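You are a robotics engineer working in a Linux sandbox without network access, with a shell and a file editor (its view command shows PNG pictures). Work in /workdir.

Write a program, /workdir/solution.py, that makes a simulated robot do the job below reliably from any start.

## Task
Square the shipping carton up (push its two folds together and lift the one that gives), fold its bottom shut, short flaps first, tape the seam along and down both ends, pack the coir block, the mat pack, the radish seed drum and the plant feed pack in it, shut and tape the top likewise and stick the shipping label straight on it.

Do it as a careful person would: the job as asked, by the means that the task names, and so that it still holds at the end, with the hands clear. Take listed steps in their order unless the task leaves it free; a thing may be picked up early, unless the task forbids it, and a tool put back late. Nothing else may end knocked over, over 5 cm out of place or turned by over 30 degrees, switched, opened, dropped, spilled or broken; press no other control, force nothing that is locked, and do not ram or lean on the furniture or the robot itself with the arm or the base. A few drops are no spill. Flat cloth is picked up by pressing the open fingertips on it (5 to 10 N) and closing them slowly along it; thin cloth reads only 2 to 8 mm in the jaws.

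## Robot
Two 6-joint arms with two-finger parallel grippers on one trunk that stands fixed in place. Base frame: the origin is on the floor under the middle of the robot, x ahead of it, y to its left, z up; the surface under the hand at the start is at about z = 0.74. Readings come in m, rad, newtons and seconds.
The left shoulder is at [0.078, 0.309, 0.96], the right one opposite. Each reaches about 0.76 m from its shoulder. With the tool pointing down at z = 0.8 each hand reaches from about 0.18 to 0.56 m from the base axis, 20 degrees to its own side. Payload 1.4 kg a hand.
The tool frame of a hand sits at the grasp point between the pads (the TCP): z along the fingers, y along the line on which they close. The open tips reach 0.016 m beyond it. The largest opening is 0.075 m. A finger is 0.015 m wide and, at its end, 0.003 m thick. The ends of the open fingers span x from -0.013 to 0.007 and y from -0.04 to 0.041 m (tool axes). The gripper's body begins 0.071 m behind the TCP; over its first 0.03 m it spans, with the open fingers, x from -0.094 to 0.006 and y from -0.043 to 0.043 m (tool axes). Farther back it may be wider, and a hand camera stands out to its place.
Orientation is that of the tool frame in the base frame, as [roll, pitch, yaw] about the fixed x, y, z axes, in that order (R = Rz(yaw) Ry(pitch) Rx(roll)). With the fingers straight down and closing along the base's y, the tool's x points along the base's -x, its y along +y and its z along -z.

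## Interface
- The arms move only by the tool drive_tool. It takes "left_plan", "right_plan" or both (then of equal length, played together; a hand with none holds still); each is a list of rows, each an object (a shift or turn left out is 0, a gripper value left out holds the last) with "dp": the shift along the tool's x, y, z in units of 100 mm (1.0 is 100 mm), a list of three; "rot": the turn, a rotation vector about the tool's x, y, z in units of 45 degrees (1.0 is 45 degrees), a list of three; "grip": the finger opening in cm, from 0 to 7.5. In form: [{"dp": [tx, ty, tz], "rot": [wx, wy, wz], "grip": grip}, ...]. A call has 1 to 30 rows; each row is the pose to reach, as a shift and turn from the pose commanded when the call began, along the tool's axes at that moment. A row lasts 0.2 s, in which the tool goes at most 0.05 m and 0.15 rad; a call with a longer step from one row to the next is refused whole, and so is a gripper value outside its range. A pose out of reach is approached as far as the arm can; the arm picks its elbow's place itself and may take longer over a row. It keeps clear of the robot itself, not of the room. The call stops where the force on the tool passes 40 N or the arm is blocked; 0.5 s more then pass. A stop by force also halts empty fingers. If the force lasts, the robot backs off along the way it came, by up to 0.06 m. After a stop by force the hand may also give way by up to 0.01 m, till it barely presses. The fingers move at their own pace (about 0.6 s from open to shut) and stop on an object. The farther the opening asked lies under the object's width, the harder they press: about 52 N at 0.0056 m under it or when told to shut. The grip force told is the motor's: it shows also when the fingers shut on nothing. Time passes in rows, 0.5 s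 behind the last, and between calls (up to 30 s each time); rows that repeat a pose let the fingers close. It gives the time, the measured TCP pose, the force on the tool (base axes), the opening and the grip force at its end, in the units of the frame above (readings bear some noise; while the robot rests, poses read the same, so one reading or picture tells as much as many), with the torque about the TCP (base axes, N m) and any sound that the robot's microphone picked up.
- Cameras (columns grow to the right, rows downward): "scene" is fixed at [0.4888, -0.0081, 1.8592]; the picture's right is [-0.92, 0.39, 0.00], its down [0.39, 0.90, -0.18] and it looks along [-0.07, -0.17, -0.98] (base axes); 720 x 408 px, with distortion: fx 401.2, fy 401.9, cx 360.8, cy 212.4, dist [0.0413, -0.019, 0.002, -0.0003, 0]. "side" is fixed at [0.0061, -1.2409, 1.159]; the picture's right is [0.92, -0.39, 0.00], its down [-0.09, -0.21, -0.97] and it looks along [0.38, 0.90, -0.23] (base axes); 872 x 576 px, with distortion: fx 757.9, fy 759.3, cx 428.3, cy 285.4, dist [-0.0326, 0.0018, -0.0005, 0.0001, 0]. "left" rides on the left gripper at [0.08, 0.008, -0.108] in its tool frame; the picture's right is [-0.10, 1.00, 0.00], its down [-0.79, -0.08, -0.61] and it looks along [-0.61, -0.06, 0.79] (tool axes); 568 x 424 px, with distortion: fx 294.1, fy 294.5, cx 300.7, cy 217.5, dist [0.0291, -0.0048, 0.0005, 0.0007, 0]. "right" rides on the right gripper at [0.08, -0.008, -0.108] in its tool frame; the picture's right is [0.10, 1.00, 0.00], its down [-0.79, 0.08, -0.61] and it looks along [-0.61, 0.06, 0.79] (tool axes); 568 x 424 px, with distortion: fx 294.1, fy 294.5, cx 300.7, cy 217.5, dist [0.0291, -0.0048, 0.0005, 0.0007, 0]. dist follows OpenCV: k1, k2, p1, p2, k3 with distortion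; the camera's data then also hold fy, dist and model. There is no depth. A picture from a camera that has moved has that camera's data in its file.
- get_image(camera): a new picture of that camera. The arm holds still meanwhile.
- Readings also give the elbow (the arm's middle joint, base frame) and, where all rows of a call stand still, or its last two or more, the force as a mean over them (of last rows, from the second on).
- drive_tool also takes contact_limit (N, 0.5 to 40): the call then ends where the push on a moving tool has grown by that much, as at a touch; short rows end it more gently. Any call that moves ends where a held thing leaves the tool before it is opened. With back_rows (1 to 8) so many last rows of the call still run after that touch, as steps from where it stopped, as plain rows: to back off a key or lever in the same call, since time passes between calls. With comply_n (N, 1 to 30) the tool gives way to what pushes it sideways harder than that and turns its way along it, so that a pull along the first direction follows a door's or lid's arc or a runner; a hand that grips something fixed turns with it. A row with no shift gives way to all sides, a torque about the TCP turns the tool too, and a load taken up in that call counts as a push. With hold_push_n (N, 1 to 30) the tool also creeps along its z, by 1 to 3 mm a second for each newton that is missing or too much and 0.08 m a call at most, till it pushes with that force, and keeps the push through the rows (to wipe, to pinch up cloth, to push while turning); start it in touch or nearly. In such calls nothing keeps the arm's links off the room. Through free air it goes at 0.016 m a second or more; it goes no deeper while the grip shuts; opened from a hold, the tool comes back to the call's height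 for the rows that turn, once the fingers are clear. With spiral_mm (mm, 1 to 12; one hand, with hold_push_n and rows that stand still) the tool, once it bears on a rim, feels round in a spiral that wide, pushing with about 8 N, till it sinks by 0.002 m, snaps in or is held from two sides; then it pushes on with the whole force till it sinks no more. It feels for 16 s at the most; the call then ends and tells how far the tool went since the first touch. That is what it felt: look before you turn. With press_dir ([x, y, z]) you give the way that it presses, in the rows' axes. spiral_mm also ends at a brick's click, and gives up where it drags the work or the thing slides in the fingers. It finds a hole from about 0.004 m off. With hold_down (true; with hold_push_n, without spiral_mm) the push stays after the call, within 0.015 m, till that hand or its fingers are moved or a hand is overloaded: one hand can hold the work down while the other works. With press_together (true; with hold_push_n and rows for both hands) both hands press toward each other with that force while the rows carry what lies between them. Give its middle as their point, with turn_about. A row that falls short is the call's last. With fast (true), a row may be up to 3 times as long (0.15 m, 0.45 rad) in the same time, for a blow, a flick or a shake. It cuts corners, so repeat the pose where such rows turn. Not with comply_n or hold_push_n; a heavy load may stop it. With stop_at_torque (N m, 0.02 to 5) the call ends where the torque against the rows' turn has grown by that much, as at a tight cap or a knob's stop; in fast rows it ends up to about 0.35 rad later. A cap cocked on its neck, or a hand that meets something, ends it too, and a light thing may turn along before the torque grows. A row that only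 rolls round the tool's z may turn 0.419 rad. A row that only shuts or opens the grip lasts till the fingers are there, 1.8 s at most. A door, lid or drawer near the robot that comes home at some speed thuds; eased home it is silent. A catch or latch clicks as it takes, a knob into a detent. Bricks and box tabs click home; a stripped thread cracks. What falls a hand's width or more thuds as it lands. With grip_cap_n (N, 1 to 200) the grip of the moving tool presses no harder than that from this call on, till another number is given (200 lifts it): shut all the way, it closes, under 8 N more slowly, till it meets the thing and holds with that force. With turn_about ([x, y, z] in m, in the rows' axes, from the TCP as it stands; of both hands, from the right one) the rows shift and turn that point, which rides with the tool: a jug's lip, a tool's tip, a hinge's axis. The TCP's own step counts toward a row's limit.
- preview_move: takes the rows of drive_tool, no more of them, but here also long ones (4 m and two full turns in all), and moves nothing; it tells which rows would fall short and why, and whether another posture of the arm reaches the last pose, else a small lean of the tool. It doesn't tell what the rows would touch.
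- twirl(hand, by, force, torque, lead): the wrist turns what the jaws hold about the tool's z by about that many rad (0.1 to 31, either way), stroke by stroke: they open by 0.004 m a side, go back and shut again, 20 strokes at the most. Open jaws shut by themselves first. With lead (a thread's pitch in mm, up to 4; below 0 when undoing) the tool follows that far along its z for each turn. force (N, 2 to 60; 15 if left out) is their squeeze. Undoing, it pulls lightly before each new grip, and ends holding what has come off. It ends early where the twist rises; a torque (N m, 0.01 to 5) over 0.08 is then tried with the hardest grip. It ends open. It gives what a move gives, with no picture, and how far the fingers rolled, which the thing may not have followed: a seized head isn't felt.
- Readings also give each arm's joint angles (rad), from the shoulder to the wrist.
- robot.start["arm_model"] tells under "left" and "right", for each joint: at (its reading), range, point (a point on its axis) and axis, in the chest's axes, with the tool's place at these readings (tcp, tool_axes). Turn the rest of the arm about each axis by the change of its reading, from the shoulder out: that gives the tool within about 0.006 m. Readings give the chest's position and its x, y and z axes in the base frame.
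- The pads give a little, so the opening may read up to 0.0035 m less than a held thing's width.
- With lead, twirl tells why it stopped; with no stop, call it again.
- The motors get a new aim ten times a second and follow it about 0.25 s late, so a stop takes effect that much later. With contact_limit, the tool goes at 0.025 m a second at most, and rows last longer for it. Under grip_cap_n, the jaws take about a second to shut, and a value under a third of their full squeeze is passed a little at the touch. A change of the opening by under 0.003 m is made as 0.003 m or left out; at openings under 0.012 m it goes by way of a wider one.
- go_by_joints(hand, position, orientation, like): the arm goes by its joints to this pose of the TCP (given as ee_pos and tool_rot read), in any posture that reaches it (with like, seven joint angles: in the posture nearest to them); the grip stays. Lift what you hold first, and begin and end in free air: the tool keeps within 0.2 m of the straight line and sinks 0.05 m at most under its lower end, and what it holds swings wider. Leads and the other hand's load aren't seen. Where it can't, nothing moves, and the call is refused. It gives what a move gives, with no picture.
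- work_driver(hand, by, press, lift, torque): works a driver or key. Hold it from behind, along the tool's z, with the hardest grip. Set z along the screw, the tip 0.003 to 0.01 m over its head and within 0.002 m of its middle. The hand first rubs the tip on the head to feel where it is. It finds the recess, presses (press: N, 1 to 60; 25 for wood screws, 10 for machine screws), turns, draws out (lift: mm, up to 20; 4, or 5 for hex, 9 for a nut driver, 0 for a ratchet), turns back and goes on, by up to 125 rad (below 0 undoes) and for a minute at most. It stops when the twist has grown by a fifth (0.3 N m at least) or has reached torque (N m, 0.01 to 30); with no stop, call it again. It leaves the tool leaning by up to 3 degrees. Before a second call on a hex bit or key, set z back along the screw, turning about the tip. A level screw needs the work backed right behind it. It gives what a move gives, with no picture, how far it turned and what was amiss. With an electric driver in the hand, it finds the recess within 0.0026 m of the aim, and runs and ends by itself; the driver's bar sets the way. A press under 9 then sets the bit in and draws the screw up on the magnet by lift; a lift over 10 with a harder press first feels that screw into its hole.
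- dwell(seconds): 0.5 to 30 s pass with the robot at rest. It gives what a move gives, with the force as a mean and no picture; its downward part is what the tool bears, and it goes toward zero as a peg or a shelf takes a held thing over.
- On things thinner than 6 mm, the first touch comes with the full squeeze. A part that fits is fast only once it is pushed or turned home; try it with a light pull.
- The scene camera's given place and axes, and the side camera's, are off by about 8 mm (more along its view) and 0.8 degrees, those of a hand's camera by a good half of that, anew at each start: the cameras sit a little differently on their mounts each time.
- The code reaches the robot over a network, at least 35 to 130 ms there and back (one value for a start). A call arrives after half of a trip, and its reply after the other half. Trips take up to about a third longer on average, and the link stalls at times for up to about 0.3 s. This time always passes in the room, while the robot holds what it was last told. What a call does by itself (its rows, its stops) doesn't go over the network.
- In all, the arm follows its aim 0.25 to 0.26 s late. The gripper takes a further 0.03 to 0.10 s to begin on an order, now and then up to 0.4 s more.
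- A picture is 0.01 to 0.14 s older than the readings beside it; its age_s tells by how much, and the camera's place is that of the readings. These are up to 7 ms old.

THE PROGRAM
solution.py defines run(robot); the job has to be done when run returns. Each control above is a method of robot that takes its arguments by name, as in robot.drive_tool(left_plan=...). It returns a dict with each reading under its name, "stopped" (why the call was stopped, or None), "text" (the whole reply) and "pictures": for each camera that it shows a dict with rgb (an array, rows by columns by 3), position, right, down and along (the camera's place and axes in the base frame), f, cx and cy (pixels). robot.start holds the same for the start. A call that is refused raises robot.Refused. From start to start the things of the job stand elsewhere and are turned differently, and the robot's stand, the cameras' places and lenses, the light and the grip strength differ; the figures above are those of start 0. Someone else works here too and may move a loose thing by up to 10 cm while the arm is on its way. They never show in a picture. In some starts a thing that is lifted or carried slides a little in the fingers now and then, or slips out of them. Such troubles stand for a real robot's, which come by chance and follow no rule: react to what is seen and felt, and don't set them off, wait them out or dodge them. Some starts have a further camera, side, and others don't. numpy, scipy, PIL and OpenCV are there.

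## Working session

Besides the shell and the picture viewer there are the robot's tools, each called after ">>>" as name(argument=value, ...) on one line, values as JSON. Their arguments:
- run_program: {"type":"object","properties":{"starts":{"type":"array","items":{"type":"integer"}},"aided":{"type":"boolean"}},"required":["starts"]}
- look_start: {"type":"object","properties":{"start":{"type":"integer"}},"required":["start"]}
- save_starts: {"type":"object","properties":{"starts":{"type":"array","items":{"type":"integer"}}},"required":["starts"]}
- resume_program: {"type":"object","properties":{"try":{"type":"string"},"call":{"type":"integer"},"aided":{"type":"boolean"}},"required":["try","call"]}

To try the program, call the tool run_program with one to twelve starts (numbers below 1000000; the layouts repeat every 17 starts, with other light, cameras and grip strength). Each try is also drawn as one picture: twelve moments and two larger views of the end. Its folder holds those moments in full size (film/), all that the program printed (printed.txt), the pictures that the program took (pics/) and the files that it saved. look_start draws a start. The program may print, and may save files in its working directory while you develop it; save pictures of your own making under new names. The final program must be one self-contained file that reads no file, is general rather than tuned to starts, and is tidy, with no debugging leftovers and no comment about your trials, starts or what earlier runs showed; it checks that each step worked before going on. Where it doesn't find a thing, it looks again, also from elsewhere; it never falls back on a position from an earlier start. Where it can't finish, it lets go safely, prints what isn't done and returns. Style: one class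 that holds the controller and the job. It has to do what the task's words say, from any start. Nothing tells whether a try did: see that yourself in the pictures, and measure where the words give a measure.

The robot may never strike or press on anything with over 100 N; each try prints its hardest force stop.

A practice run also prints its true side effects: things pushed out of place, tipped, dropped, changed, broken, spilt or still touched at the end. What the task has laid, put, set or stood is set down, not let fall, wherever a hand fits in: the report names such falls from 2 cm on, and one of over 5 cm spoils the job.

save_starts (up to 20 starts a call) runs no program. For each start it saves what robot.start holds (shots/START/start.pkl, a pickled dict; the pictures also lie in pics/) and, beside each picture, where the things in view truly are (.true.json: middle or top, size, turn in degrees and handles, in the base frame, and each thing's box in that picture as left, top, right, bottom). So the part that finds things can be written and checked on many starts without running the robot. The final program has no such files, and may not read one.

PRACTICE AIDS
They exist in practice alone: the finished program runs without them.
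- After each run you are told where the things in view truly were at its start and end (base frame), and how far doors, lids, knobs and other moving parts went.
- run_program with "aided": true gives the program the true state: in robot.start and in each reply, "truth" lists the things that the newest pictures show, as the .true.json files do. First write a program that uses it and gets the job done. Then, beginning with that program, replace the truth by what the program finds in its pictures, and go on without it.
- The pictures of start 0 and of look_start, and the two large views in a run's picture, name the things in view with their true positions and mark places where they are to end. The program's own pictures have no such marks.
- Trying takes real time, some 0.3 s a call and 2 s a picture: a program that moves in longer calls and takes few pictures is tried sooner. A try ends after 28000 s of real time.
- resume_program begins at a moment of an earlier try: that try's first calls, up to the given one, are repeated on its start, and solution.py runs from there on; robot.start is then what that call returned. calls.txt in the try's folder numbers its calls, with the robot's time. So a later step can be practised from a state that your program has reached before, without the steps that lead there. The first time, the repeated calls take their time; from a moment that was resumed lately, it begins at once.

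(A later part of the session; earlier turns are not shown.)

```bash
cd /workdir && python3 - <<'EOF'
import sys; sys.path.insert(0,'/workdir')
from ed import *
sub('''        found.sure = found.score > SURE[name] + 0.06 * bool(leeway) and found.seen''','''        wary = leeway > 0 or all(view.camera in SIDE for view in views)
        found.sure = found.score > SURE[name] + 0.06 * wary and found.seen''')
sub('''        if best.score < 0.45:
            raise Trouble("the carton is not to be made out")
''','''        doubts = self.tries.pop("outline", 0)
        if best.score < 0.45 - 0.06 * doubts * (norm(best.p - expected.p) < 0.02):
            self.tries["outline"] = doubts + 1
            raise Trouble("the carton is not to be made out")
''')
EOF
ls runs/113_start164/view* | head -4; sed -n 80,140p dev.py | grep -n "def view" -A8 | cut -c1-220
cat > /tmp/sv.py <<'EOF'
import sys; sys.path.insert(0,'/workdir')
from off import *
import off,re; off.QUIET=True
for d in sys.argv[1:]:
    t=time.time()
    if d.startswith('116'):
        s,V=replay_survey(int(d[9:]),d); fit=0; old=''
    else:
        F=sorted(views(d),key=lambda f:int(re.findall(r'view_?(\d+)',f)[0]))
        F=[f for f in F if int(re.findall(r'view_?(\d+)',f)[0])<=marks(d)[0]]
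        F=[f for f in F if 'scene' in f or int(re.findall(r'view_?(\d+)',f)[0])>0][:26]
        k=[i for i,f in enumerate(F) if 'scene' not in f][0]
        s=load(F[k-1])[0]; s.calibration=np.zeros(44); V=[load(f)[1] for f in F]
        if k==1: V=V[:1]+V[:25]
        for name in LOOKS: s.spot(name,V[:2])
        if 'carton' not in s.things: print(d,'no carton'); continue
        for _ in range(2): s.orient_flat_carton(V); fit=s.calibrate(V)
    sets={'leaflet':(V,V[:2])}
    res={name:s.spot_best(name,*sets.get(name,(V[:2],V))) for name in LOOKS if name!='carton'}
    o=''
    if not d.startswith('116'):
        m=mark(d,marks(d)[0])
        o='diff mm '+' '.join(f"{k[:3]}{norm(s.things[k].p-m.things[k].p)*1000:.0f}" for k in s.things)
    else: o=' '.join(f"{k[:3]}{np.round(t_.p[:2],3)}" for k,t_ in s.things.items())
    print(d,f'{fit:.2f} leaf {res["leaflet"].score:.2f}',[k for k,r in res.items() if not r.sure],o,round(time.time()-t),flush=True)
EOF
export OMP_NUM_THREADS=1; (timeout 240 python3 /tmp/sv.py 116_start182 116_start186 $(ls runs | grep ^113_) > /tmp/sv1.txt 2>&1 &) ; timeout 240 python3 /tmp/sv.py $(ls runs | grep '^112_\|^106_start72\|^108_start110\|^111_start138') > /tmp/sv2.txt 2>&1; cat /tmp/sv1.txt /tmp/sv2.txt | tail -40
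```

```text
runs/113_start164/view0000_scene.pk
runs/113_start164/view0003_scene.pk
runs/113_start164/view0006_left.pk
runs/113_start164/view0009_left.pk
fit 0.8791714614499425 0.7470633995951939
116_start182 0.00 leaf 0.71 ['gun'] lea[ 0.709 -0.101] car[ 0.417 -0.087] fee[0.434 0.297] coi[0.474 0.164] mat[0.616 0.002] pla[ 0.654 -0.274] rad[ 0.505 -0.349] 19
fit 0.797514619883041 0.7422506665727479
116_start186 0.00 leaf 0.83 [] lea[ 0.712 -0.02 ] car[ 0.371 -0.021] fee[0.514 0.331] gun[ 0.481 -0.46 ] coi[0.601 0.196] mat[0.316 0.256] rad[0.56  0.099] pla[ 0.515 -0.247] 12
113_start164 0.93 leaf 0.81 [] diff mm lea19 car0 fee0 coi0 mat0 rad0 pla0 gun0 15
113_start165 0.86 leaf 0.84 [] diff mm lea3 car0 fee0 gun0 coi0 mat0 rad0 pla0 12
113_start166 0.84 leaf 0.82 [] diff mm lea21 car0 fee0 gun0 coi0 mat0 rad0 pla0 12
113_start167 0.80 leaf 0.85 [] diff mm lea1 car1 fee2 gun2 coi1 mat1 rad0 pla1 12
113_start168 0.91 leaf 0.81 [] diff mm lea4 car0 fee0 gun0 coi1 mat0 rad0 pla0 13
113_start169 0.82 leaf 0.81 [] diff mm lea9 car0 fee0 gun0 coi0 mat0 rad0 pla0 13
113_start170 0.89 leaf 0.74 [] diff mm lea16 car0 fee0 gun0 coi0 mat0 rad0 pla0 13
113_start171 0.89 leaf 0.89 [] diff mm lea16 car0 fee0 gun0 coi0 mat0 rad0 pla0 13
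113_start172 0.84 leaf 0.81 [] diff mm lea4 car0 fee0 gun0 coi0 mat0 rad0 pla0 13
113_start174 0.80 leaf 0.83 [] diff mm lea1 car0 fee0 gun0 coi0 mat0 rad0 pla0 12
113_start176 0.85 leaf 0.83 [] diff mm lea2 car0 fee0 gun0 coi0 rad0 pla0 mat0 15
113_start177 0.85 leaf 0.84 [] diff mm lea19 car0 fee0 gun0 coi0 mat0 rad0 pla0 13
106_start72 0.88 leaf 0.72 [] diff mm lea2 car0 fee0 gun0 mat0 rad0 pla0 coi0 13
108_start110 0.85 leaf 0.81 [] diff mm lea21 car0 fee0 gun0 coi0 mat0 rad0 pla0 12
111_start138 0.82 leaf 0.73 [] diff mm lea3 car0 fee0 coi0 mat0 rad0 pla0 gun1 15
112_start148 0.87 leaf 0.81 [] diff mm lea21 car1 fee1 gun1 coi1 mat1 rad1 pla1 12
112_start149 0.84 leaf 0.85 [] diff mm lea3 car0 fee0 gun0 coi0 mat0 rad0 pla0 12
112_start150 0.84 leaf 0.82 [] diff mm lea6 car0 fee0 gun0 coi0 mat0 rad0 pla0 12
112_start152 0.84 leaf 0.86 [] diff mm lea2 car0 fee0 gun0 coi0 mat0 rad1 pla0 13
112_start153 0.88 leaf 0.83 [] diff mm lea4 car0 fee0 gun0 coi0 mat0 rad0 pla0 13
112_start155 0.88 leaf 0.78 [] diff mm lea17 car0 fee0 gun0 coi0 mat0 rad0 pla0 13
112_start156 0.86 leaf 0.88 [] diff mm lea1 car0 fee0 gun0 coi0 mat0 rad0 pla0 13
112_start157 0.86 leaf 0.81 [] diff mm lea21 car0 fee0 gun0 coi0 mat0 rad0 pla0 13
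112_start158 0.83 leaf 0.82 [] diff mm lea20 car0 fee0 gun0 coi0 mat0 rad0 pla0 12
112_start160 0.79 leaf 0.84 [] diff mm lea0 car0 fee0 gun0 mat0 rad0 pla0 coi0 14
112_start161 0.90 leaf 0.82 [] diff mm lea18 car0 fee0 gun0 coi0 mat0 rad0 pla0 12
112_start162 0.85 leaf 0.81 [] diff mm lea25 car0 fee0 gun0 coi0 mat0 rad0 pla0 12
```

```bash
cd /workdir; diff -r old/src116 src | grep '^>' | cut -c1-170; cat > /tmp/lf.py <<'EOF'
import sys; sys.path.insert(0,'/workdir')
from off import *
import off,re; off.QUIET=True
num=lambda f:int(re.findall(r'view_?(\d+)',f)[0])
for d in sys.argv[1:]:
    m=mark(d,marks(d)[0]); t=true_thing(mark(d,marks(d)[-1]).T,'leaflet')
    if not t: continue
    V=[load(f)[1] for f in views(d) if num(f)<=marks(d)[0]][:26]
    for v in V: m.locate(v)
    o=[]
    for views_ in (V[:2],V):
        f=m.spot('leaflet',views_); o.append(f"{f.score:.2f} {mm((f.p-t.p)@t.R)} {wrap(heading(f.R[:,0])-heading(t.R[:,0])):.0f}")
    print(d,o,flush=True)
EOF
export OMP_NUM_THREADS=1; timeout 120 python3 /tmp/lf.py $(ls runs | grep '^11[23]_') 2>&1 | tail -20
```

```text
>         self.mounts, self.calibration = {camera: np.zeros(6) for camera in ("left", "right", "scene")}, np.zeros(44)
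>             self.mounts, self.calibration = dict(zip(self.mounts, x[26:44].reshape(3, 6))), x[:44]
>         x = np.r_[self.calibration, np.zeros(4)]
>                 offset, fall = find_steps(view, pixels, normal, reach if view.camera in SIDE else min(reach, 14))
>         known, large = self.things.get(name), name in ("table", "leaflet")
>             on_table = self.inside_table(p, (0.02, 0.2)) > 0 if self.table and not large else p[:, 0] > 0.4 * large
>                           allowed, range(-60, 61, 8) if large else range(0, 360, 15))
>         wary = leeway > 0 or all(view.camera in SIDE for view in views)
>         found.sure = found.score > SURE[name] + 0.06 * wary and found.seen > (0.2 if large else 0.7)
>         """Tries one set of pictures after the other, since glare or shade may spoil any of them. Gives the first sure match, else the first."""
>         matches = (self.spot(name, views, **options) for views in sets if views)
>         first = next(matches)
>         return first if first.sure else next((found for found in matches if found.sure), first)
>             found = self.spot_best(name, views if self.calibration.any() else views[-1:], views[1:][-1:])
>         sets = {"leaflet": (views, views[:2])}
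>         missing = [name for name in LOOKS if name != "carton" and not self.spot_best(name, *sets.get(name, (views[:2], views))).sure]
>         doubts = self.tries.pop("outline", 0)
>         if best.score < 0.45 - 0.06 * doubts * (norm(best.p - expected.p) < 0.02):
>             self.tries["outline"] = doubts + 1
>         elif not self.spot_best(name, views, views[:-1], reach=0.16).sure:
112_start153 ['0.85 -12,-3,0 0', '0.83 -14,2,0 -2']
112_start155 ['0.78 0,2,3 1', '0.78 -17,-2,3 2']
112_start156 ['0.81 -11,1,1 -0', '0.88 -11,1,1 -0']
112_start157 ['0.84 -8,-1,4 -0', '0.81 -28,0,4 -0']
112_start158 ['0.81 4,4,-1 -0', '0.81 -15,1,-1 -0']
112_start160 ['0.85 -14,-4,1 0', '0.84 -13,-4,1 0']
112_start161 ['0.79 6,2,0 0', '0.82 -13,2,0 -1']
112_start162 ['0.82 -15,-3,0 1', '0.81 10,-1,0 3']
113_start164 ['0.80 5,-2,3 0', '0.80 -13,3,3 -1']
113_start165 ['0.85 -13,0,0 -1', '0.84 -13,0,0 -1']
113_start166 ['0.82 5,2,1 0', '0.82 -15,-2,1 0']
113_start167 ['0.85 -10,-1,-2 -1', '0.85 -13,2,-2 -2']
113_start168 ['0.81 -16,-3,1 0', '0.81 -20,-3,1 2']
113_start169 ['0.80 1,-4,4 1', '0.81 -3,3,4 -2']
113_start170 ['0.75 1,-9,0 0', '0.74 -13,-1,0 -1']
113_start171 ['0.80 3,-3,-1 0', '0.89 -14,2,-1 -1']
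113_start172 ['0.82 -20,1,1 1', '0.81 -23,3,1 1']
113_start174 ['0.82 -14,-3,-1 0', '0.83 -15,-3,-1 0']
113_start176 ['0.84 -13,3,-1 -0', '0.83 -13,0,-1 -1']
113_start177 ['0.80 5,2,4 1', '0.84 -14,-3,4 0']
```

```bash
cd /workdir && export OMP_NUM_THREADS=1 && ./mk - >/dev/null && (timeout 300 ./dry.py 3 2>&1 | tail -5 | cut -c1-200); ./fin && python3 /tmp/unused.py 2>&1 | tail -5; python3 -m py_compile solution.py && echo compiled
```

```text
The carton is packed, taped and labelled.
3 406 23 steps DONE real 48 cpu 48 clock 827.4
  2333  16652 133665 solution.py
unused ['__init__']
attrs {None}
undefined {'trouble', 'refusal'}
classes ['Trouble', 'Packer'] maxlen 163
compiled
```

>>> run_program(starts=[182,186,190,191,192,193,194,195,196,197,198,199])

```text
start 182: the program ran to its end; ended at 1350 s after 786 calls; force stops 0; side effects: none; picture: runs/118_start182/film.png
truly, at the start (base frame, m): shipping carton middle [0.415, -0.01, 0.746], turned -89.0 degrees; coir block middle [0.475, 0.163, 0.76], turned -179.0 degrees; shipping carton inside top [0.371, -0.011, 0.823], turned -89.0 degrees; mat pack middle [0.62, 0.005, 0.758], turned 102.0 degrees; radish seed drum middle [0.506, -0.35, 0.766], turned 34.0 degrees; plant feed pack middle [0.653, -0.276, 0.765], turned 137.0 degrees; shipping label middle [0.408, 0.3, 0.819], turned -89.0 degrees; shipping carton back bottom flap middle [0.33, -0.162, 0.755], turned to 0.0 degrees (shut 90.0, open 0.0); shipping carton right bottom flap middle [0.334, -0.192, 0.748], turned to -0.0 degrees (shut 90.0, open 0.0); shipping carton left bottom flap middle [0.33, 0.018, 0.752], turned to 0.0 degrees (shut 90.0, open 0.0); shipping carton back wall middle [0.419, -0.16, 0.755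], turned to 178.0 degrees (shut 90.0, open 0.0); shipping carton right wall middle [0.419, -0.19, 0.748], turned to 2.0 degrees (shut 90.0, open 0.0); shipping carton left wall middle [0.415, 0.02, 0.752], turned to 2.0 degrees (shut 90.0, open 0.0); shipping carton front bottom flap middle [0.326, -0.012, 0.746], turned to 0.0 degrees (shut 90.0, open 0.0); label feeder middle [0.434, 0.3, 0.782], turned -89.0 degrees; shipping carton back top flap middle [0.507, -0.158, 0.755], turned to 0.0 degrees (shut 90.0, open 0.0)
truly, at the end (base frame, m): shipping carton middle [0.388, -0.104, 0.796], turned 157.0 degrees; coir block middle [0.473, -0.068, 0.767], turned -111.0 degrees; shipping carton inside top [0.418, -0.033, 0.752], turned 157.0 degrees; mat pack middle [0.35, -0.022, 0.765], turned -115.0 degrees; radish seed drum middle [0.432, -0.009, 0.77], turned -99.0 degrees; plant feed pack middle [0.408, -0.065, 0.769], turned 157.0 degrees; shipping label middle [0.428, -0.014, 0.849], turned -113.0 degrees; green tape gun middle [0.482, -0.471, 0.773], turned 6.0 degrees
truly, parts that move: shipping carton back bottom flap turns from 90 (shut) to 0 (open) degrees: 0 at the start, -9.7 to 90.6 on the way, 90 at the end; shipping carton right bottom flap turns from 90 (shut) to 0 (open) degrees: -0 at the start, -0 to 155.4 on the way, 89.7 at the end; shipping carton left bottom flap turns from 90 (shut) to 0 (open) degrees: 0 at the start, 0 to 153 on the way, 89.7 at the end; shipping carton back wall turns from 90 (shut) to 0 (open) degrees: 178 at the start, 45 to 178 on the way, 89.6 at the end; shipping carton right wall turns from 90 (shut) to 0 (open) degrees: 2 at the start, 2 to 135 on the way, 90.4 at the end; shipping carton left wall turns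 from 90 (shut) to 0 (open) degrees: 2 at the start, 2 to 135 on the way, 90.4 at the end; shipping carton front bottom flap turns from 90 (shut) to 0 (open) degrees: 0 at the start, -2.8 to 90.6 on the way, 90 at the end; shipping carton back top flap turns from 90 (shut) to 0 (open) degrees: 0 at the start, -1.4 to 90.5 on the way, 90.4 at the end
While packing the coir block: the coir block has moved.
While packing the coir block: a move was cut short: left hand out of reach, approached as far as the arm can.
The carton is packed, taped and labelled.

start 186: the program ran to its end; ended at 1380 s after 788 calls; force stops 0; side effects: none; picture: runs/118_start186/film.png
truly, at the start (base frame, m): shipping carton middle [0.373, 0.052, 0.741], turned -93.0 degrees; coir block middle [0.603, 0.196, 0.755], turned -59.0 degrees; shipping carton inside top [0.329, 0.055, 0.818], turned -93.0 degrees; mat pack middle [0.315, 0.254, 0.753], turned -161.0 degrees; radish seed drum middle [0.562, 0.098, 0.761], turned 90.0 degrees; plant feed pack middle [0.514, -0.251, 0.76], turned 127.0 degrees; shipping label middle [0.488, 0.332, 0.814], turned -91.0 degrees; shipping carton back bottom flap middle [0.277, -0.093, 0.75], turned to 0.0 degrees (shut 90.0, open 0.0); shipping carton back wall middle [0.365, -0.097, 0.75], turned to 178.0 degrees (shut 90.0, open 0.0); shipping carton back top flap middle [0.454, -0.102, 0.75], turned to 0.0 degrees (shut 90.0, open 0.0); shipping carton front bottom flap middle [0.285, 0.057, 0.741], turned to 0.0 degrees (shut 90.0, open 0.0); shipping carton left bottom flap middle [0.29, 0.087, 0.748], turned to 0.0 degrees (shut 90.0, open 0.0); shipping carton left wall middle [0.375, 0.082, 0.748], turned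 to 2.0 degrees (shut 90.0, open 0.0); shipping carton front top flap middle [0.462, 0.048, 0.741], turned to 0.0 degrees (shut 90.0, open 0.0); shipping carton left top flap middle [0.46, 0.078, 0.748], turned to 0.0 degrees (shut 90.0, open 0.0); label feeder middle [0.514, 0.332, 0.777], turned -91.0 degrees
truly, at the end (base frame, m): shipping carton middle [0.388, -0.103, 0.792], turned 156.0 degrees; coir block middle [0.471, -0.079, 0.762], turned 66.0 degrees; shipping carton inside top [0.419, -0.033, 0.747], turned 156.0 degrees; mat pack middle [0.345, -0.022, 0.761], turned -115.0 degrees; radish seed drum middle [0.431, -0.002, 0.765], turned -130.0 degrees; plant feed pack middle [0.404, -0.067, 0.764], turned 66.0 degrees; shipping label middle [0.435, -0.013, 0.844], turned -114.0 degrees
truly, parts that move: shipping carton back bottom flap turns from 90 (shut) to 0 (open) degrees: 0 at the start, -21.7 to 90.6 on the way, 90 at the end; shipping carton back wall turns from 90 (shut) to 0 (open) degrees: 178 at the start, 45 to 178 on the way, 90.2 at the end; shipping carton back top flap turns from 90 (shut) to 0 (open) degrees: 0 at the start, -1.3 to 90.5 on the way, 90.4 at the end; shipping carton front bottom flap turns from 90 (shut) to 0 (open) degrees: 0 at the start, -2.2 to 90.7 on the way, 90 at the end; shipping carton left bottom flap turns from 90 (shut) to 0 (open) degrees: 0 at the start, 0 to 154.5 on the way, 89.7 at the end; shipping carton left wall turns from 90 (shut) to 0 (open) degrees: 2 at the start, 2 to 135 on the way, 89.8 at the end; shipping carton front top flap turns from 90 (shut) to 0 (open) degrees: 0 at the start, -5.2 to 90.5 on the way, 90.3 at the end; shipping carton left top flap turns from 90 (shut)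 to 0 (open) degrees: 0 at the start, -1.1 to 140.7 on the way, 90.6 at the end
While moving the coir block aside: the coir block is not where it was.
The carton is packed, taped and labelled.

start 190: the program ran to its end; ended at 1488 s after 843 calls; force stops 0; side effects: none; picture: runs/118_start190/film.png
truly, at the start (base frame, m): shipping carton middle [0.337, -0.103, 0.74], turned -90.0 degrees; coir block middle [0.51, 0.085, 0.754], turned -102.0 degrees; shipping carton inside top [0.292, -0.103, 0.816], turned -90.0 degrees; mat pack middle [0.366, 0.161, 0.752], turned -179.0 degrees; radish seed drum middle [0.584, -0.252, 0.76], turned -169.0 degrees; plant feed pack middle [0.593, -0.145, 0.759], turned 173.0 degrees; shipping label middle [0.383, 0.327, 0.813], turned -100.0 degrees; label feeder middle [0.409, 0.322, 0.775], turned -100.0 degrees; shipping carton left wall middle [0.337, -0.073, 0.746], turned to 2.0 degrees (shut 90.0, open 0.0); shipping carton left bottom flap middle [0.252, -0.073, 0.746], turned to 0.0 degrees (shut 90.0, open 0.0); shipping carton right bottom flap middle [0.253, -0.283, 0.742], turned to -0.0 degrees (shut 90.0, open 0.0); shipping carton left top flap middle [0.422, -0.072, 0.746], turned to 0.0 degrees (shut 90.0, open 0.0); shipping carton right wall middle [0.338, -0.283, 0.742], turned to 2.0 degrees (shut 90.0, open 0.0); shipping carton back bottom flap middle [0.249, -0.253, 0.749], turned to 0.0 degrees (shut 90.0, open 0.0); shipping carton front bottom flap middle [0.248, -0.103, 0.74], turned to 0.0 degrees (shut 90.0, open 0.0); shipping carton back wall middle [0.338, -0.253, 0.749], turned to 178.0 degrees (shut 90.0, open 0.0)
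truly, at the end (base frame, m): shipping carton middle [0.388, -0.101, 0.79], turned 156.0 degrees; coir block middle [0.471, -0.068, 0.761], turned 68.0 degrees; shipping carton inside top [0.419, -0.031, 0.746], turned 156.0 degrees; mat pack middle [0.351, -0.014, 0.759], turned -113.0 degrees; radish seed drum middle [0.431, -0.007, 0.763], turned 177.0 degrees; plant feed pack middle [0.411, -0.058, 0.762], turned -24.0 degrees; shipping label middle [0.431, -0.016, 0.843], turned -114.0 degrees; label feeder middle [0.41, 0.322, 0.775], turned -100.0 degrees
truly, parts that move: shipping carton left wall turns from 90 (shut) to 0 (open) degrees: 2 at the start, 2 to 135 on the way, 90.1 at the end; shipping carton left bottom flap turns from 90 (shut) to 0 (open) degrees: 0 at the start, 0 to 154.2 on the way, 89.7 at the end; shipping carton right bottom flap turns from 90 (shut) to 0 (open) degrees: -0 at the start, -0 to 154.4 on the way, 89.7 at the end; shipping carton left top flap turns from 90 (shut) to 0 (open) degrees: 0 at the start, -0.4 to 140.7 on the way, 90 at the end; shipping carton right wall turns from 90 (shut) to 0 (open) degrees: 2 at the start, 2 to 135 on the way, 90.1 at the end; shipping carton back bottom flap turns from 90 (shut) to 0 (open) degrees: 0 at the start, -8.1 to 90.8 on the way, 90 at the end; shipping carton front bottom flap turns from 90 (shut) to 0 (open) degrees: 0 at the start, -2.1 to 90.8 on the way, 90 at the end; shipping carton back wall turns from 90 (shut) to 0 (open) degrees: 178 at the start, 45 to 178 on the way, 89.9 at the end
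While packing the coir block: the coir block has moved.
The carton is packed, taped and labelled.

start 191: the program ran to its end; ended at 1379 s after 768 calls; force stops 0; side effects: none; picture: runs/118_start191/film.png
truly, at the start (base frame, m): shipping carton middle [0.447, -0.131, 0.75], turned -108.0 degrees; coir block middle [0.65, 0.048, 0.765], turned 142.0 degrees; shipping carton inside top [0.404, -0.117, 0.827], turned -108.0 degrees; mat pack middle [0.449, 0.062, 0.763], turned 83.0 degrees; radish seed drum middle [0.666, -0.221, 0.771], turned -145.0 degrees; plant feed pack middle [0.348, -0.413, 0.77], turned 28.0 degrees; shipping label middle [0.567, 0.214, 0.824], turned -85.0 degrees; shipping carton back bottom flap middle [0.317, -0.247, 0.76], turned to 0.0 degrees (shut 90.0, open 0.0); shipping carton right bottom flap middle [0.312, -0.277, 0.753], turned to -0.0 degrees (shut 90.0, open 0.0); shipping carton back wall middle [0.402, -0.273, 0.76], turned to 178.0 degrees (shut 90.0, open 0.0); shipping carton right wall middle [0.393, -0.302, 0.753], turned to 2.0 degrees (shut 90.0, open 0.0); shipping carton front bottom flap middle [0.362, -0.104, 0.75], turned to 0.0 degrees (shut 90.0, open 0.0); shipping carton left bottom flap middle [0.375, -0.076, 0.757], turned to 0.0 degrees (shut 90.0, open 0.0); shipping carton back top flap middle [0.486, -0.3, 0.76], turned to 0.0 degrees (shut 90.0, open 0.0); shipping carton right top flap middle [0.474, -0.328, 0.753], turned to -0.0 degrees (shut 90.0, open 0.0); shipping carton left wall middle [0.456, -0.102, 0.757], turned to 2.0 degrees (shut 90.0, open 0.0)
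truly, at the end (base frame, m): shipping carton middle [0.39, -0.104, 0.801], turned 156.0 degrees; coir block middle [0.473, -0.079, 0.772], turned -114.0 degrees; shipping carton inside top [0.421, -0.034, 0.757], turned 156.0 degrees; mat pack middle [0.353, -0.019, 0.77], turned -112.0 degrees; radish seed drum middle [0.43, -0.007, 0.774], turned -61.0 degrees; plant feed pack middle [0.408, -0.063, 0.773], turned -24.0 degrees; shipping label middle [0.432, -0.012, 0.854], turned -114.0 degrees; green tape gun middle [0.438, -0.618, 0.778], turned 6.0 degrees
truly, parts that move: shipping carton back bottom flap turns from 90 (shut) to 0 (open) degrees: 0 at the start, -8.9 to 90.6 on the way, 90 at the end; shipping carton right bottom flap turns from 90 (shut) to 0 (open) degrees: -0 at the start, -0 to 152.7 on the way, 89.7 at the end; shipping carton back wall turns from 90 (shut) to 0 (open) degrees: 178 at the start, 45 to 178 on the way, 90.1 at the end; shipping carton right wall turns from 90 (shut) to 0 (open) degrees: 2 at the start, 2 to 135 on the way, 89.9 at the end; shipping carton front bottom flap turns from 90 (shut) to 0 (open) degrees: 0 at the start, -2 to 90.6 on the way, 90 at the end; shipping carton left bottom flap turns from 90 (shut) to 0 (open) degrees: 0 at the start, 0 to 153.3 on the way, 89.7 at the end; shipping carton back top flap turns from 90 (shut) to 0 (open) degrees: 0 at the start, -1.4 to 90.4 on the way, 90.3 at the end; shipping carton right top flap turns from 90 (shut) to 0 (open) degrees: -0 at the start, -3.8 to 143.9 on the way, 90 at the end
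The carton is packed, taped and labelled.

start 192: the program ran to its end; ended at 1284 s after 737 calls; force stops 0; side effects: none; picture: runs/118_start192/film.png
truly, at the start (base frame, m): shipping carton middle [0.406, 0.003, 0.745], turned -92.0 degrees; coir block middle [0.597, 0.152, 0.759], turned 82.0 degrees; shipping carton inside top [0.361, 0.005, 0.821], turned -92.0 degrees; mat pack middle [0.628, 0.032, 0.757], turned -19.0 degrees; radish seed drum middle [0.606, -0.323, 0.765], turned 131.0 degrees; plant feed pack middle [0.614, -0.239, 0.764], turned -28.0 degrees; shipping label middle [0.417, 0.313, 0.818], turned -92.0 degrees; label feeder middle [0.443, 0.312, 0.78], turned -92.0 degrees; shipping carton left bottom flap middle [0.322, 0.037, 0.751], turned to 0.0 degrees (shut 90.0, open 0.0); shipping carton left wall middle [0.407, 0.033, 0.751], turned to 2.0 degrees (shut 90.0, open 0.0); shipping carton front bottom flap middle [0.317, 0.007, 0.745], turned to 0.0 degrees (shut 90.0, open 0.0); shipping carton left top flap middle [0.492, 0.03, 0.751], turned to 0.0 degrees (shut 90.0, open 0.0); green tape gun middle [0.447, -0.461, 0.772], turned 2.0 degrees; shipping carton front top flap middle [0.494, 0.0, 0.745], turned to 0.0 degrees (shut 90.0, open 0.0); shipping carton right bottom flap middle [0.314, -0.173, 0.747], turned to -0.0 degrees (shut 90.0, open 0.0); shipping carton back bottom flap middle [0.311, -0.143, 0.754], turned to 0.0 degrees (shut 90.0, open 0.0)
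truly, at the end (base frame, m): shipping carton middle [0.389, -0.106, 0.795], turned 156.0 degrees; coir block middle [0.464, -0.089, 0.766], turned -113.0 degrees; shipping carton inside top [0.42, -0.036, 0.751], turned 156.0 degrees; mat pack middle [0.352, -0.023, 0.764], turned 65.0 degrees; radish seed drum middle [0.437, -0.012, 0.768], turned 46.0 degrees; plant feed pack middle [0.408, -0.067, 0.767], turned 156.0 degrees; shipping label middle [0.431, -0.014, 0.848], turned -113.0 degrees; label feeder middle [0.443, 0.312, 0.78], turned -92.0 degrees
truly, parts that move: shipping carton left bottom flap turns from 90 (shut) to 0 (open) degrees: 0 at the start, 0 to 152.6 on the way, 89.7 at the end; shipping carton left wall turns from 90 (shut) to 0 (open) degrees: 2 at the start, 2 to 135 on the way, 89.7 at the end; shipping carton front bottom flap turns from 90 (shut) to 0 (open) degrees: 0 at the start, -2.1 to 90.8 on the way, 90 at the end; shipping carton left top flap turns from 90 (shut) to 0 (open) degrees: 0 at the start, -1.5 to 140.7 on the way, 90.2 at the end; shipping carton front top flap turns from 90 (shut) to 0 (open) degrees: 0 at the start, -5.2 to 90.4 on the way, 90.3 at the end; shipping carton right bottom flap turns from 90 (shut) to 0 (open) degrees: -0 at the start, -0 to 151.2 on the way, 89.7 at the end; shipping carton back bottom flap turns from 90 (shut) to 0 (open) degrees: 0 at the start, -7.6 to 90.8 on the way, 90 at the end; shipping carton right wall turns from 90 (shut) to 0 (open) degrees: 2 at the start, 2 to 135 on the way, 89.7 at the end
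While packing the coir block: the coir block is not in the fingers.
The carton is packed, taped and labelled.

start 193: the program ran to its end; ended at 1462 s after 807 calls; force stops 1, the hardest at 40 N; side effects: none; picture: runs/118_start193/film.png
truly, at the start (base frame, m): shipping carton middle [0.375, 0.046, 0.745], turned -81.0 degrees; coir block middle [0.653, 0.251, 0.759], turned 71.0 degrees; shipping carton inside top [0.331, 0.04, 0.822], turned -81.0 degrees; mat pack middle [0.268, 0.26, 0.757], turned -22.0 degrees; radish seed drum middle [0.401, -0.241, 0.765], turned 66.0 degrees; plant feed pack middle [0.602, -0.089, 0.764], turned -65.0 degrees; shipping label middle [0.368, 0.32, 0.819], turned -81.0 degrees; shipping carton back bottom flap middle [0.31, -0.115, 0.754], turned to 0.0 degrees (shut 90.0, open 0.0); shipping carton right bottom flap middle [0.318, -0.145, 0.748], turned to -0.0 degrees (shut 90.0, open 0.0); label feeder middle [0.393, 0.324, 0.781], turned -81.0 degrees; shipping carton back wall middle [0.398, -0.102, 0.754], turned to 178.0 degrees (shut 90.0, open 0.0); shipping carton right wall middle [0.402, -0.132, 0.748], turned to 2.0 degrees (shut 90.0, open 0.0); shipping carton left wall middle [0.37, 0.076, 0.752], turned to 2.0 degrees (shut 90.0, open 0.0); shipping carton front bottom flap middle [0.287, 0.033, 0.745], turned to 0.0 degrees (shut 90.0, open 0.0); shipping carton left bottom flap middle [0.286, 0.063, 0.752], turned to 0.0 degrees (shut 90.0, open 0.0); shipping carton back top flap middle [0.486, -0.088, 0.754], turned to 0.0 degrees (shut 90.0, open 0.0)
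truly, at the end (base frame, m): shipping carton middle [0.387, -0.104, 0.796], turned 157.0 degrees; coir block middle [0.47, -0.077, 0.767], turned 69.0 degrees; shipping carton inside top [0.416, -0.033, 0.751], turned 157.0 degrees; mat pack middle [0.351, -0.02, 0.765], turned -114.0 degrees; radish seed drum middle [0.432, -0.006, 0.769], turned -92.0 degrees; plant feed pack middle [0.404, -0.064, 0.768], turned 160.0 degrees; shipping label middle [0.428, -0.009, 0.848], turned -112.0 degrees; label feeder middle [0.393, 0.324, 0.781], turned -81.0 degrees
truly, parts that move: shipping carton back bottom flap turns from 90 (shut) to 0 (open) degrees: 0 at the start, -11 to 90.5 on the way, 90 at the end; shipping carton right bottom flap turns from 90 (shut) to 0 (open) degrees: -0 at the start, -0 to 152.2 on the way, 89.7 at the end; shipping carton back wall turns from 90 (shut) to 0 (open) degrees: 178 at the start, 45 to 178 on the way, 91.3 at the end; shipping carton right wall turns from 90 (shut) to 0 (open) degrees: 2 at the start, 2 to 135 on the way, 88.7 at the end; shipping carton left wall turns from 90 (shut) to 0 (open) degrees: 2 at the start, 2 to 135 on the way, 88.7 at the end; shipping carton front bottom flap turns from 90 (shut) to 0 (open) degrees: 0 at the start, -2.9 to 90.5 on the way, 90 at the end; shipping carton left bottom flap turns from 90 (shut) to 0 (open) degrees: 0 at the start, 0 to 152.5 on the way, 89.7 at the end; shipping carton back top flap turns from 90 (shut) to 0 (open) degrees: 0 at the start, -1.4 to 90.4 on the way, 90.3 at the end
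While sticking the label on: a move was cut short: stopped in row 4 (right hand): the force on the tool passed its limit at 40 N (the readings are from after the stop); the commanded pose is now the measured one.
The carton is packed, taped and labelled.

start 194: the program ran to its end; ended at 1483 s after 797 calls; force stops 0; side effects: none; picture: runs/118_start194/film.png
truly, at the start (base frame, m): shipping carton middle [0.336, 0.032, 0.751], turned -75.0 degrees; coir block middle [0.611, 0.341, 0.765], turned 72.0 degrees; shipping carton inside top [0.293, 0.021, 0.827], turned -75.0 degrees; mat pack middle [0.508, 0.211, 0.763], turned -90.0 degrees; radish seed drum middle [0.264, -0.3, 0.771], turned 65.0 degrees; plant feed pack middle [0.509, -0.249, 0.77], turned 119.0 degrees; shipping label middle [0.329, 0.335, 0.824], turned -88.0 degrees; label feeder middle [0.355, 0.336, 0.786], turned -88.0 degrees; shipping carton back bottom flap middle [0.289, -0.136, 0.76], turned to 0.0 degrees (shut 90.0, open 0.0); shipping carton front bottom flap middle [0.251, 0.009, 0.751], turned to 0.0 degrees (shut 90.0, open 0.0); shipping carton left bottom flap middle [0.246, 0.039, 0.757], turned to 0.0 degrees (shut 90.0, open 0.0); shipping carton back wall middle [0.375, -0.113, 0.76], turned to 178.0 degrees (shut 90.0, open 0.0); shipping carton right bottom flap middle [0.301, -0.164, 0.753], turned to -0.0 degrees (shut 90.0, open 0.0); shipping carton left wall middle [0.328, 0.061, 0.757], turned to 2.0 degrees (shut 90.0, open 0.0); shipping carton right wall middle [0.383, -0.142, 0.753], turned to 2.0 degrees (shut 90.0, open 0.0); shipping carton left top flap middle [0.411, 0.083, 0.757], turned to 0.0 degrees (shut 90.0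, open 0.0)
truly, at the end (base frame, m): shipping carton middle [0.393, -0.102, 0.801], turned 156.0 degrees; coir block middle [0.47, -0.074, 0.772], turned -109.0 degrees; shipping carton inside top [0.424, -0.032, 0.757], turned 156.0 degrees; mat pack middle [0.353, -0.022, 0.77], turned -113.0 degrees; radish seed drum middle [0.435, -0.003, 0.774], turned -28.0 degrees; plant feed pack middle [0.412, -0.063, 0.773], turned 66.0 degrees; shipping label middle [0.438, -0.007, 0.854], turned -113.0 degrees; label feeder middle [0.355, 0.336, 0.786], turned -88.0 degrees
truly, parts that move: shipping carton back bottom flap turns from 90 (shut) to 0 (open) degrees: 0 at the start, -8.3 to 90.5 on the way, 90 at the end; shipping carton front bottom flap turns from 90 (shut) to 0 (open) degrees: 0 at the start, -2 to 90.6 on the way, 90 at the end; shipping carton left bottom flap turns from 90 (shut) to 0 (open) degrees: 0 at the start, 0 to 155.3 on the way, 89.7 at the end; shipping carton back wall turns from 90 (shut) to 0 (open) degrees: 178 at the start, 45 to 178 on the way, 90.9 at the end; shipping carton right bottom flap turns from 90 (shut) to 0 (open) degrees: -0 at the start, -0 to 152.7 on the way, 89.7 at the end; shipping carton left wall turns from 90 (shut) to 0 (open) degrees: 2 at the start, 2 to 135 on the way, 89.1 at the end; shipping carton right wall turns from 90 (shut) to 0 (open) degrees: 2 at the start, 2 to 135 on the way, 89.1 at the end; shipping carton left top flap turns from 90 (shut) to 0 (open) degrees: 0 at the start, -0.4 to 140.8 on the way, 90 at the end
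While putting the tape gun back: the gun has moved.
The carton is packed, taped and labelled.

start 195: the program ran to its end; ended at 1240 s after 442 calls; force stops 0; side effects: none; picture: runs/118_start195/film.png
truly, at the start (base frame, m): coir block middle [0.431, 0.532, 0.747], turned -144.0 degrees; shipping carton inside top [0.253, 0.173, 0.81], turned -21.0 degrees; mat pack middle [0.404, 0.379, 0.745], turned -22.0 degrees; radish seed drum middle [0.364, -0.094, 0.753], turned -155.0 degrees; plant feed pack middle [0.538, 0.053, 0.752], turned -157.0 degrees; shipping label middle [0.134, 0.546, 0.807], turned -23.0 degrees; label feeder middle [0.145, 0.569, 0.769], turned -23.0 degrees; shipping carton back bottom flap middle [0.377, 0.078, 0.742], turned to 0.0 degrees (shut 90.0, open 0.0); shipping carton front bottom flap middle [0.237, 0.131, 0.733], turned to 0.0 degrees (shut 90.0, open 0.0); shipping carton left bottom flap middle [0.21, 0.146, 0.74], turned to 0.0 degrees (shut 90.0, open 0.0); shipping carton right bottom flap middle [0.407, 0.071, 0.736], turned to -0.0 degrees (shut 90.0, open 0.0); shipping carton back wall middle [0.409, 0.161, 0.742], turned to 178.0 degrees (shut 90.0, open 0.0); shipping carton left wall middle [0.241, 0.225, 0.74], turned to 2.0 degrees (shut 90.0, open 0.0); shipping carton right wall middle [0.437, 0.15, 0.736], turned to 2.0 degrees (shut 90.0, open 0.0); shipping carton left top flap middle [0.271, 0.304, 0.74], turned to 0.0 degrees (shut 90.0, open 0.0); shipping carton back top flap middle [0.441, 0.244, 0.742], turned to 0.0 degrees (shut 90.0, open 0.0)
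truly, at the end (base frame, m): shipping carton middle [0.442, 0.072, 0.733], turned -78.0 degrees; coir block middle [0.431, 0.532, 0.747], turned -144.0 degrees; shipping carton inside top [0.399, 0.063, 0.81], turned -78.0 degrees; mat pack middle [0.404, 0.379, 0.745], turned -22.0 degrees; radish seed drum middle [0.305, 0.552, 0.753], turned 9.0 degrees; plant feed pack middle [0.244, 0.672, 0.752], turned -27.0 degrees; shipping label middle [0.134, 0.546, 0.807], turned -23.0 degrees; label feeder middle [0.145, 0.569, 0.769], turned -23.0 degrees
truly, parts that move: shipping carton back bottom flap turns from 90 (shut) to 0 (open) degrees: 0 at the start, 0 to 0.5 on the way, 0.5 at the end; shipping carton front bottom flap turns from 90 (shut) to 0 (open) degrees: 0 at the start, 0 to 0 on the way, 0 at the end; shipping carton left bottom flap turns from 90 (shut) to 0 (open) degrees: 0 at the start, 0 to 0 on the way, 0 at the end; shipping carton right bottom flap turns from 90 (shut) to 0 (open) degrees: -0 at the start, -0.1 to -0 on the way, -0.1 at the end; shipping carton back wall turns from 90 (shut) to 0 (open) degrees: 178 at the start, 178 to 178 on the way, 178 at the end; shipping carton left wall turns from 90 (shut) to 0 (open) degrees: 2 at the start, 2 to 2 on the way, 2 at the end; shipping carton right wall turns from 90 (shut) to 0 (open) degrees: 2 at the start, 2 to 2 on the way, 2 at the end; shipping carton left top flap turns from 90 (shut) to 0 (open) degrees: 0 at the start, 0 to 0.4 on the way, 0.4 at the end
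While moving the radish seed drum aside: a move was cut short: stopped in row 25 (left hand): the held thing left the tool; the commanded pose is now the measured one.
While sliding the carton: a move was cut short: right hand out of reach, approached as far as the arm can.
While sliding the carton: a move was cut short: right hand out of reach, approached as far as the arm can.
While sliding the carton: a move was cut short: right hand out of reach, approached as far as the arm can.
While sliding the carton: a move was cut short: right hand out of reach, approached as far as the arm can.
While sliding the carton: a move was cut short: right hand out of reach, approached as far as the arm can.
While sliding the carton: a move was cut short: right hand out of reach, approached as far as the arm can.
While sliding the carton: a move was cut short: right hand out of reach, approached as far as the arm can.
While sliding the carton: a move was cut short: right hand out of reach, approached as far as the arm can.
While sliding the carton: a move was cut short: right hand out of reach, approached as far as the arm can.
While sliding the carton: a move was cut short: right hand out of reach, approached as far as the arm can.
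While sliding the carton: a move was cut short: right hand out of reach, approached as far as the arm can.
While sliding the carton: a move was cut short: right hand out of reach, approached as far as the arm can.
While sliding the carton: a move was cut short: right hand out of reach, approached as far as the arm can.
While sliding the carton: a move was cut short: right hand out of reach, approached as far as the arm can.
Stopped, because sliding the carton does not work. Not done: the bottom, packing the coir block, packing the mat pack, packing the radish seed drum, packing the plant feed pack, the top, the label.

start 196: the program ran to its end; ended at 1496 s after 764 calls; force stops 0; side effects: none; picture: runs/118_start196/film.png
truly, at the start (base frame, m): shipping carton middle [0.466, 0.202, 0.734], turned 38.0 degrees; coir block middle [0.592, 0.512, 0.748], turned 117.0 degrees; shipping carton inside top [0.493, 0.167, 0.811], turned 38.0 degrees; mat pack middle [0.354, 0.364, 0.746], turned 120.0 degrees; radish seed drum middle [0.515, -0.126, 0.754], turned -91.0 degrees; plant feed pack middle [0.504, -0.009, 0.753], turned 162.0 degrees; shipping label middle [0.386, 0.53, 0.807], turned -81.0 degrees; shipping carton left top flap middle [0.39, 0.251, 0.74], turned to 0.0 degrees (shut 90.0, open 0.0); shipping carton front top flap middle [0.412, 0.272, 0.734], turned to 0.0 degrees (shut 90.0, open 0.0); shipping carton left wall middle [0.442, 0.184, 0.74], turned to 2.0 degrees (shut 90.0, open 0.0); label feeder middle [0.411, 0.534, 0.77], turned -81.0 degrees; shipping carton back top flap middle [0.53, 0.364, 0.743], turned to 0.0 degrees (shut 90.0, open 0.0); shipping carton left bottom flap middle [0.494, 0.116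, 0.74], turned to 0.0 degrees (shut 90.0, open 0.0); green tape gun middle [0.691, -0.247, 0.761], turned 13.0 degrees; shipping carton right top flap middle [0.557, 0.379, 0.737], turned to -0.0 degrees (shut 90.0, open 0.0); shipping carton front bottom flap middle [0.52, 0.131, 0.734], turned to 0.0 degrees (shut 90.0, open 0.0)
truly, at the end (base frame, m): shipping carton middle [0.448, 0.04, 0.785], turned -23.0 degrees; coir block middle [0.469, -0.074, 0.755], turned -114.0 degrees; shipping carton inside top [0.418, -0.031, 0.74], turned -23.0 degrees; mat pack middle [0.344, -0.023, 0.753], turned 67.0 degrees; radish seed drum middle [0.427, 0.002, 0.758], turned -120.0 degrees; plant feed pack middle [0.403, -0.062, 0.757], turned -24.0 degrees; shipping label middle [0.428, -0.017, 0.837], turned -114.0 degrees; label feeder middle [0.411, 0.534, 0.77], turned -81.0 degrees
truly, parts that move: shipping carton left top flap turns from 90 (shut) to 0 (open) degrees: 0 at the start, -5.8 to 145.9 on the way, 90.1 at the end; shipping carton front top flap turns from 90 (shut) to 0 (open) degrees: 0 at the start, -1.4 to 90.4 on the way, 90.3 at the end; shipping carton left wall turns from 90 (shut) to 0 (open) degrees: 2 at the start, 2 to 135 on the way, 88.9 at the end; shipping carton back top flap turns from 90 (shut) to 0 (open) degrees: 0 at the start, -6.3 to 90.4 on the way, 90.3 at the end; shipping carton left bottom flap turns from 90 (shut) to 0 (open) degrees: 0 at the start, 0 to 151.7 on the way, 89.7 at the end; shipping carton right top flap turns from 90 (shut) to 0 (open) degrees: -0 at the start, -0.7 to 139.9 on the way, 90 at the end; shipping carton front bottom flap turns from 90 (shut) to 0 (open) degrees: 0 at the start, -2.8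 to 90.5 on the way, 90 at the end; shipping carton back wall turns from 90 (shut) to 0 (open) degrees: 178 at the start, 45 to 178 on the way, 91.1 at the end
The carton is packed, taped and labelled.

start 197: the program ran to its end; ended at 1410 s after 791 calls; force stops 0; side effects: none; picture: runs/118_start197/film.png
truly, at the start (base frame, m): shipping carton middle [0.454, 0.058, 0.747], turned -65.0 degrees; coir block middle [0.481, 0.422, 0.761], turned -159.0 degrees; shipping carton inside top [0.414, 0.039, 0.824], turned -65.0 degrees; mat pack middle [0.27, 0.23, 0.759], turned -87.0 degrees; radish seed drum middle [0.658, 0.109, 0.767], turned 174.0 degrees; plant feed pack middle [0.705, -0.201, 0.766], turned -135.0 degrees; shipping label middle [0.261, 0.397, 0.82], turned -84.0 degrees; shipping carton left bottom flap middle [0.364, 0.049, 0.754], turned to 0.0 degrees (shut 90.0, open 0.0); shipping carton front bottom flap middle [0.373, 0.02, 0.747], turned to 0.0 degrees (shut 90.0, open 0.0); label feeder middle [0.287, 0.399, 0.783], turned -84.0 degrees; shipping carton left wall middle [0.441, 0.085, 0.754], turned to 2.0 degrees (shut 90.0, open 0.0); shipping carton back bottom flap middle [0.437, -0.115, 0.756], turned to 0.0 degrees (shut 90.0, open 0.0); shipping carton left top flap middle [0.518, 0.121, 0.754], turned to 0.0 degrees (shut 90.0, open 0.0); shipping carton right bottom flap middle [0.453, -0.141, 0.75], turned to -0.0 degrees (shut 90.0, open 0.0); shipping carton front top flap middle [0.535, 0.095, 0.747], turned to 0.0 degrees (shut 90.0, open 0.0); shipping carton back wall middle [0.517, -0.078, 0.756], turned to 178.0 degrees (shut 90.0, open 0.0)
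truly, at the end (base frame, m): shipping carton middle [0.387, -0.104, 0.798], turned 157.0 degrees; coir block middle [0.466, -0.082, 0.768], turned -113.0 degrees; shipping carton inside top [0.417, -0.034, 0.753], turned 157.0 degrees; mat pack middle [0.345, -0.026, 0.766], turned 67.0 degrees; radish seed drum middle [0.422, -0.005, 0.771], turned 43.0 degrees; plant feed pack middle [0.401, -0.065, 0.77], turned -22.0 degrees; shipping label middle [0.42, -0.02, 0.85], turned -115.0 degrees; label feeder middle [0.285, 0.424, 0.783], turned -85.0 degrees
truly, parts that move: shipping carton left bottom flap turns from 90 (shut) to 0 (open) degrees: 0 at the start, 0 to 152.1 on the way, 89.7 at the end; shipping carton front bottom flap turns from 90 (shut) to 0 (open) degrees: 0 at the start, -2.1 to 90.6 on the way, 90 at the end; shipping carton left wall turns from 90 (shut) to 0 (open) degrees: 2 at the start, 2 to 135 on the way, 88.9 at the end; shipping carton back bottom flap turns from 90 (shut) to 0 (open) degrees: 0 at the start, -8 to 90.5 on the way, 90 at the end; shipping carton left top flap turns from 90 (shut) to 0 (open) degrees: 0 at the start, -0.5 to 140.8 on the way, 90 at the end; shipping carton right bottom flap turns from 90 (shut) to 0 (open) degrees: -0 at the start, -0 to 153.5 on the way, 89.7 at the end; shipping carton front top flap turns from 90 (shut) to 0 (open) degrees: 0 at the start, -5.9 to 90.4 on the way, 90.3 at the end; shipping carton back wall turns from 90 (shut) to 0 (open) degrees: 178 at the start, 45 to 178 on the way, 91.1 at the end
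The carton is packed, taped and labelled.

start 198: the program ran to its end; ended at 1310 s after 728 calls; force stops 0; side effects: none; picture: runs/118_start198/film.png
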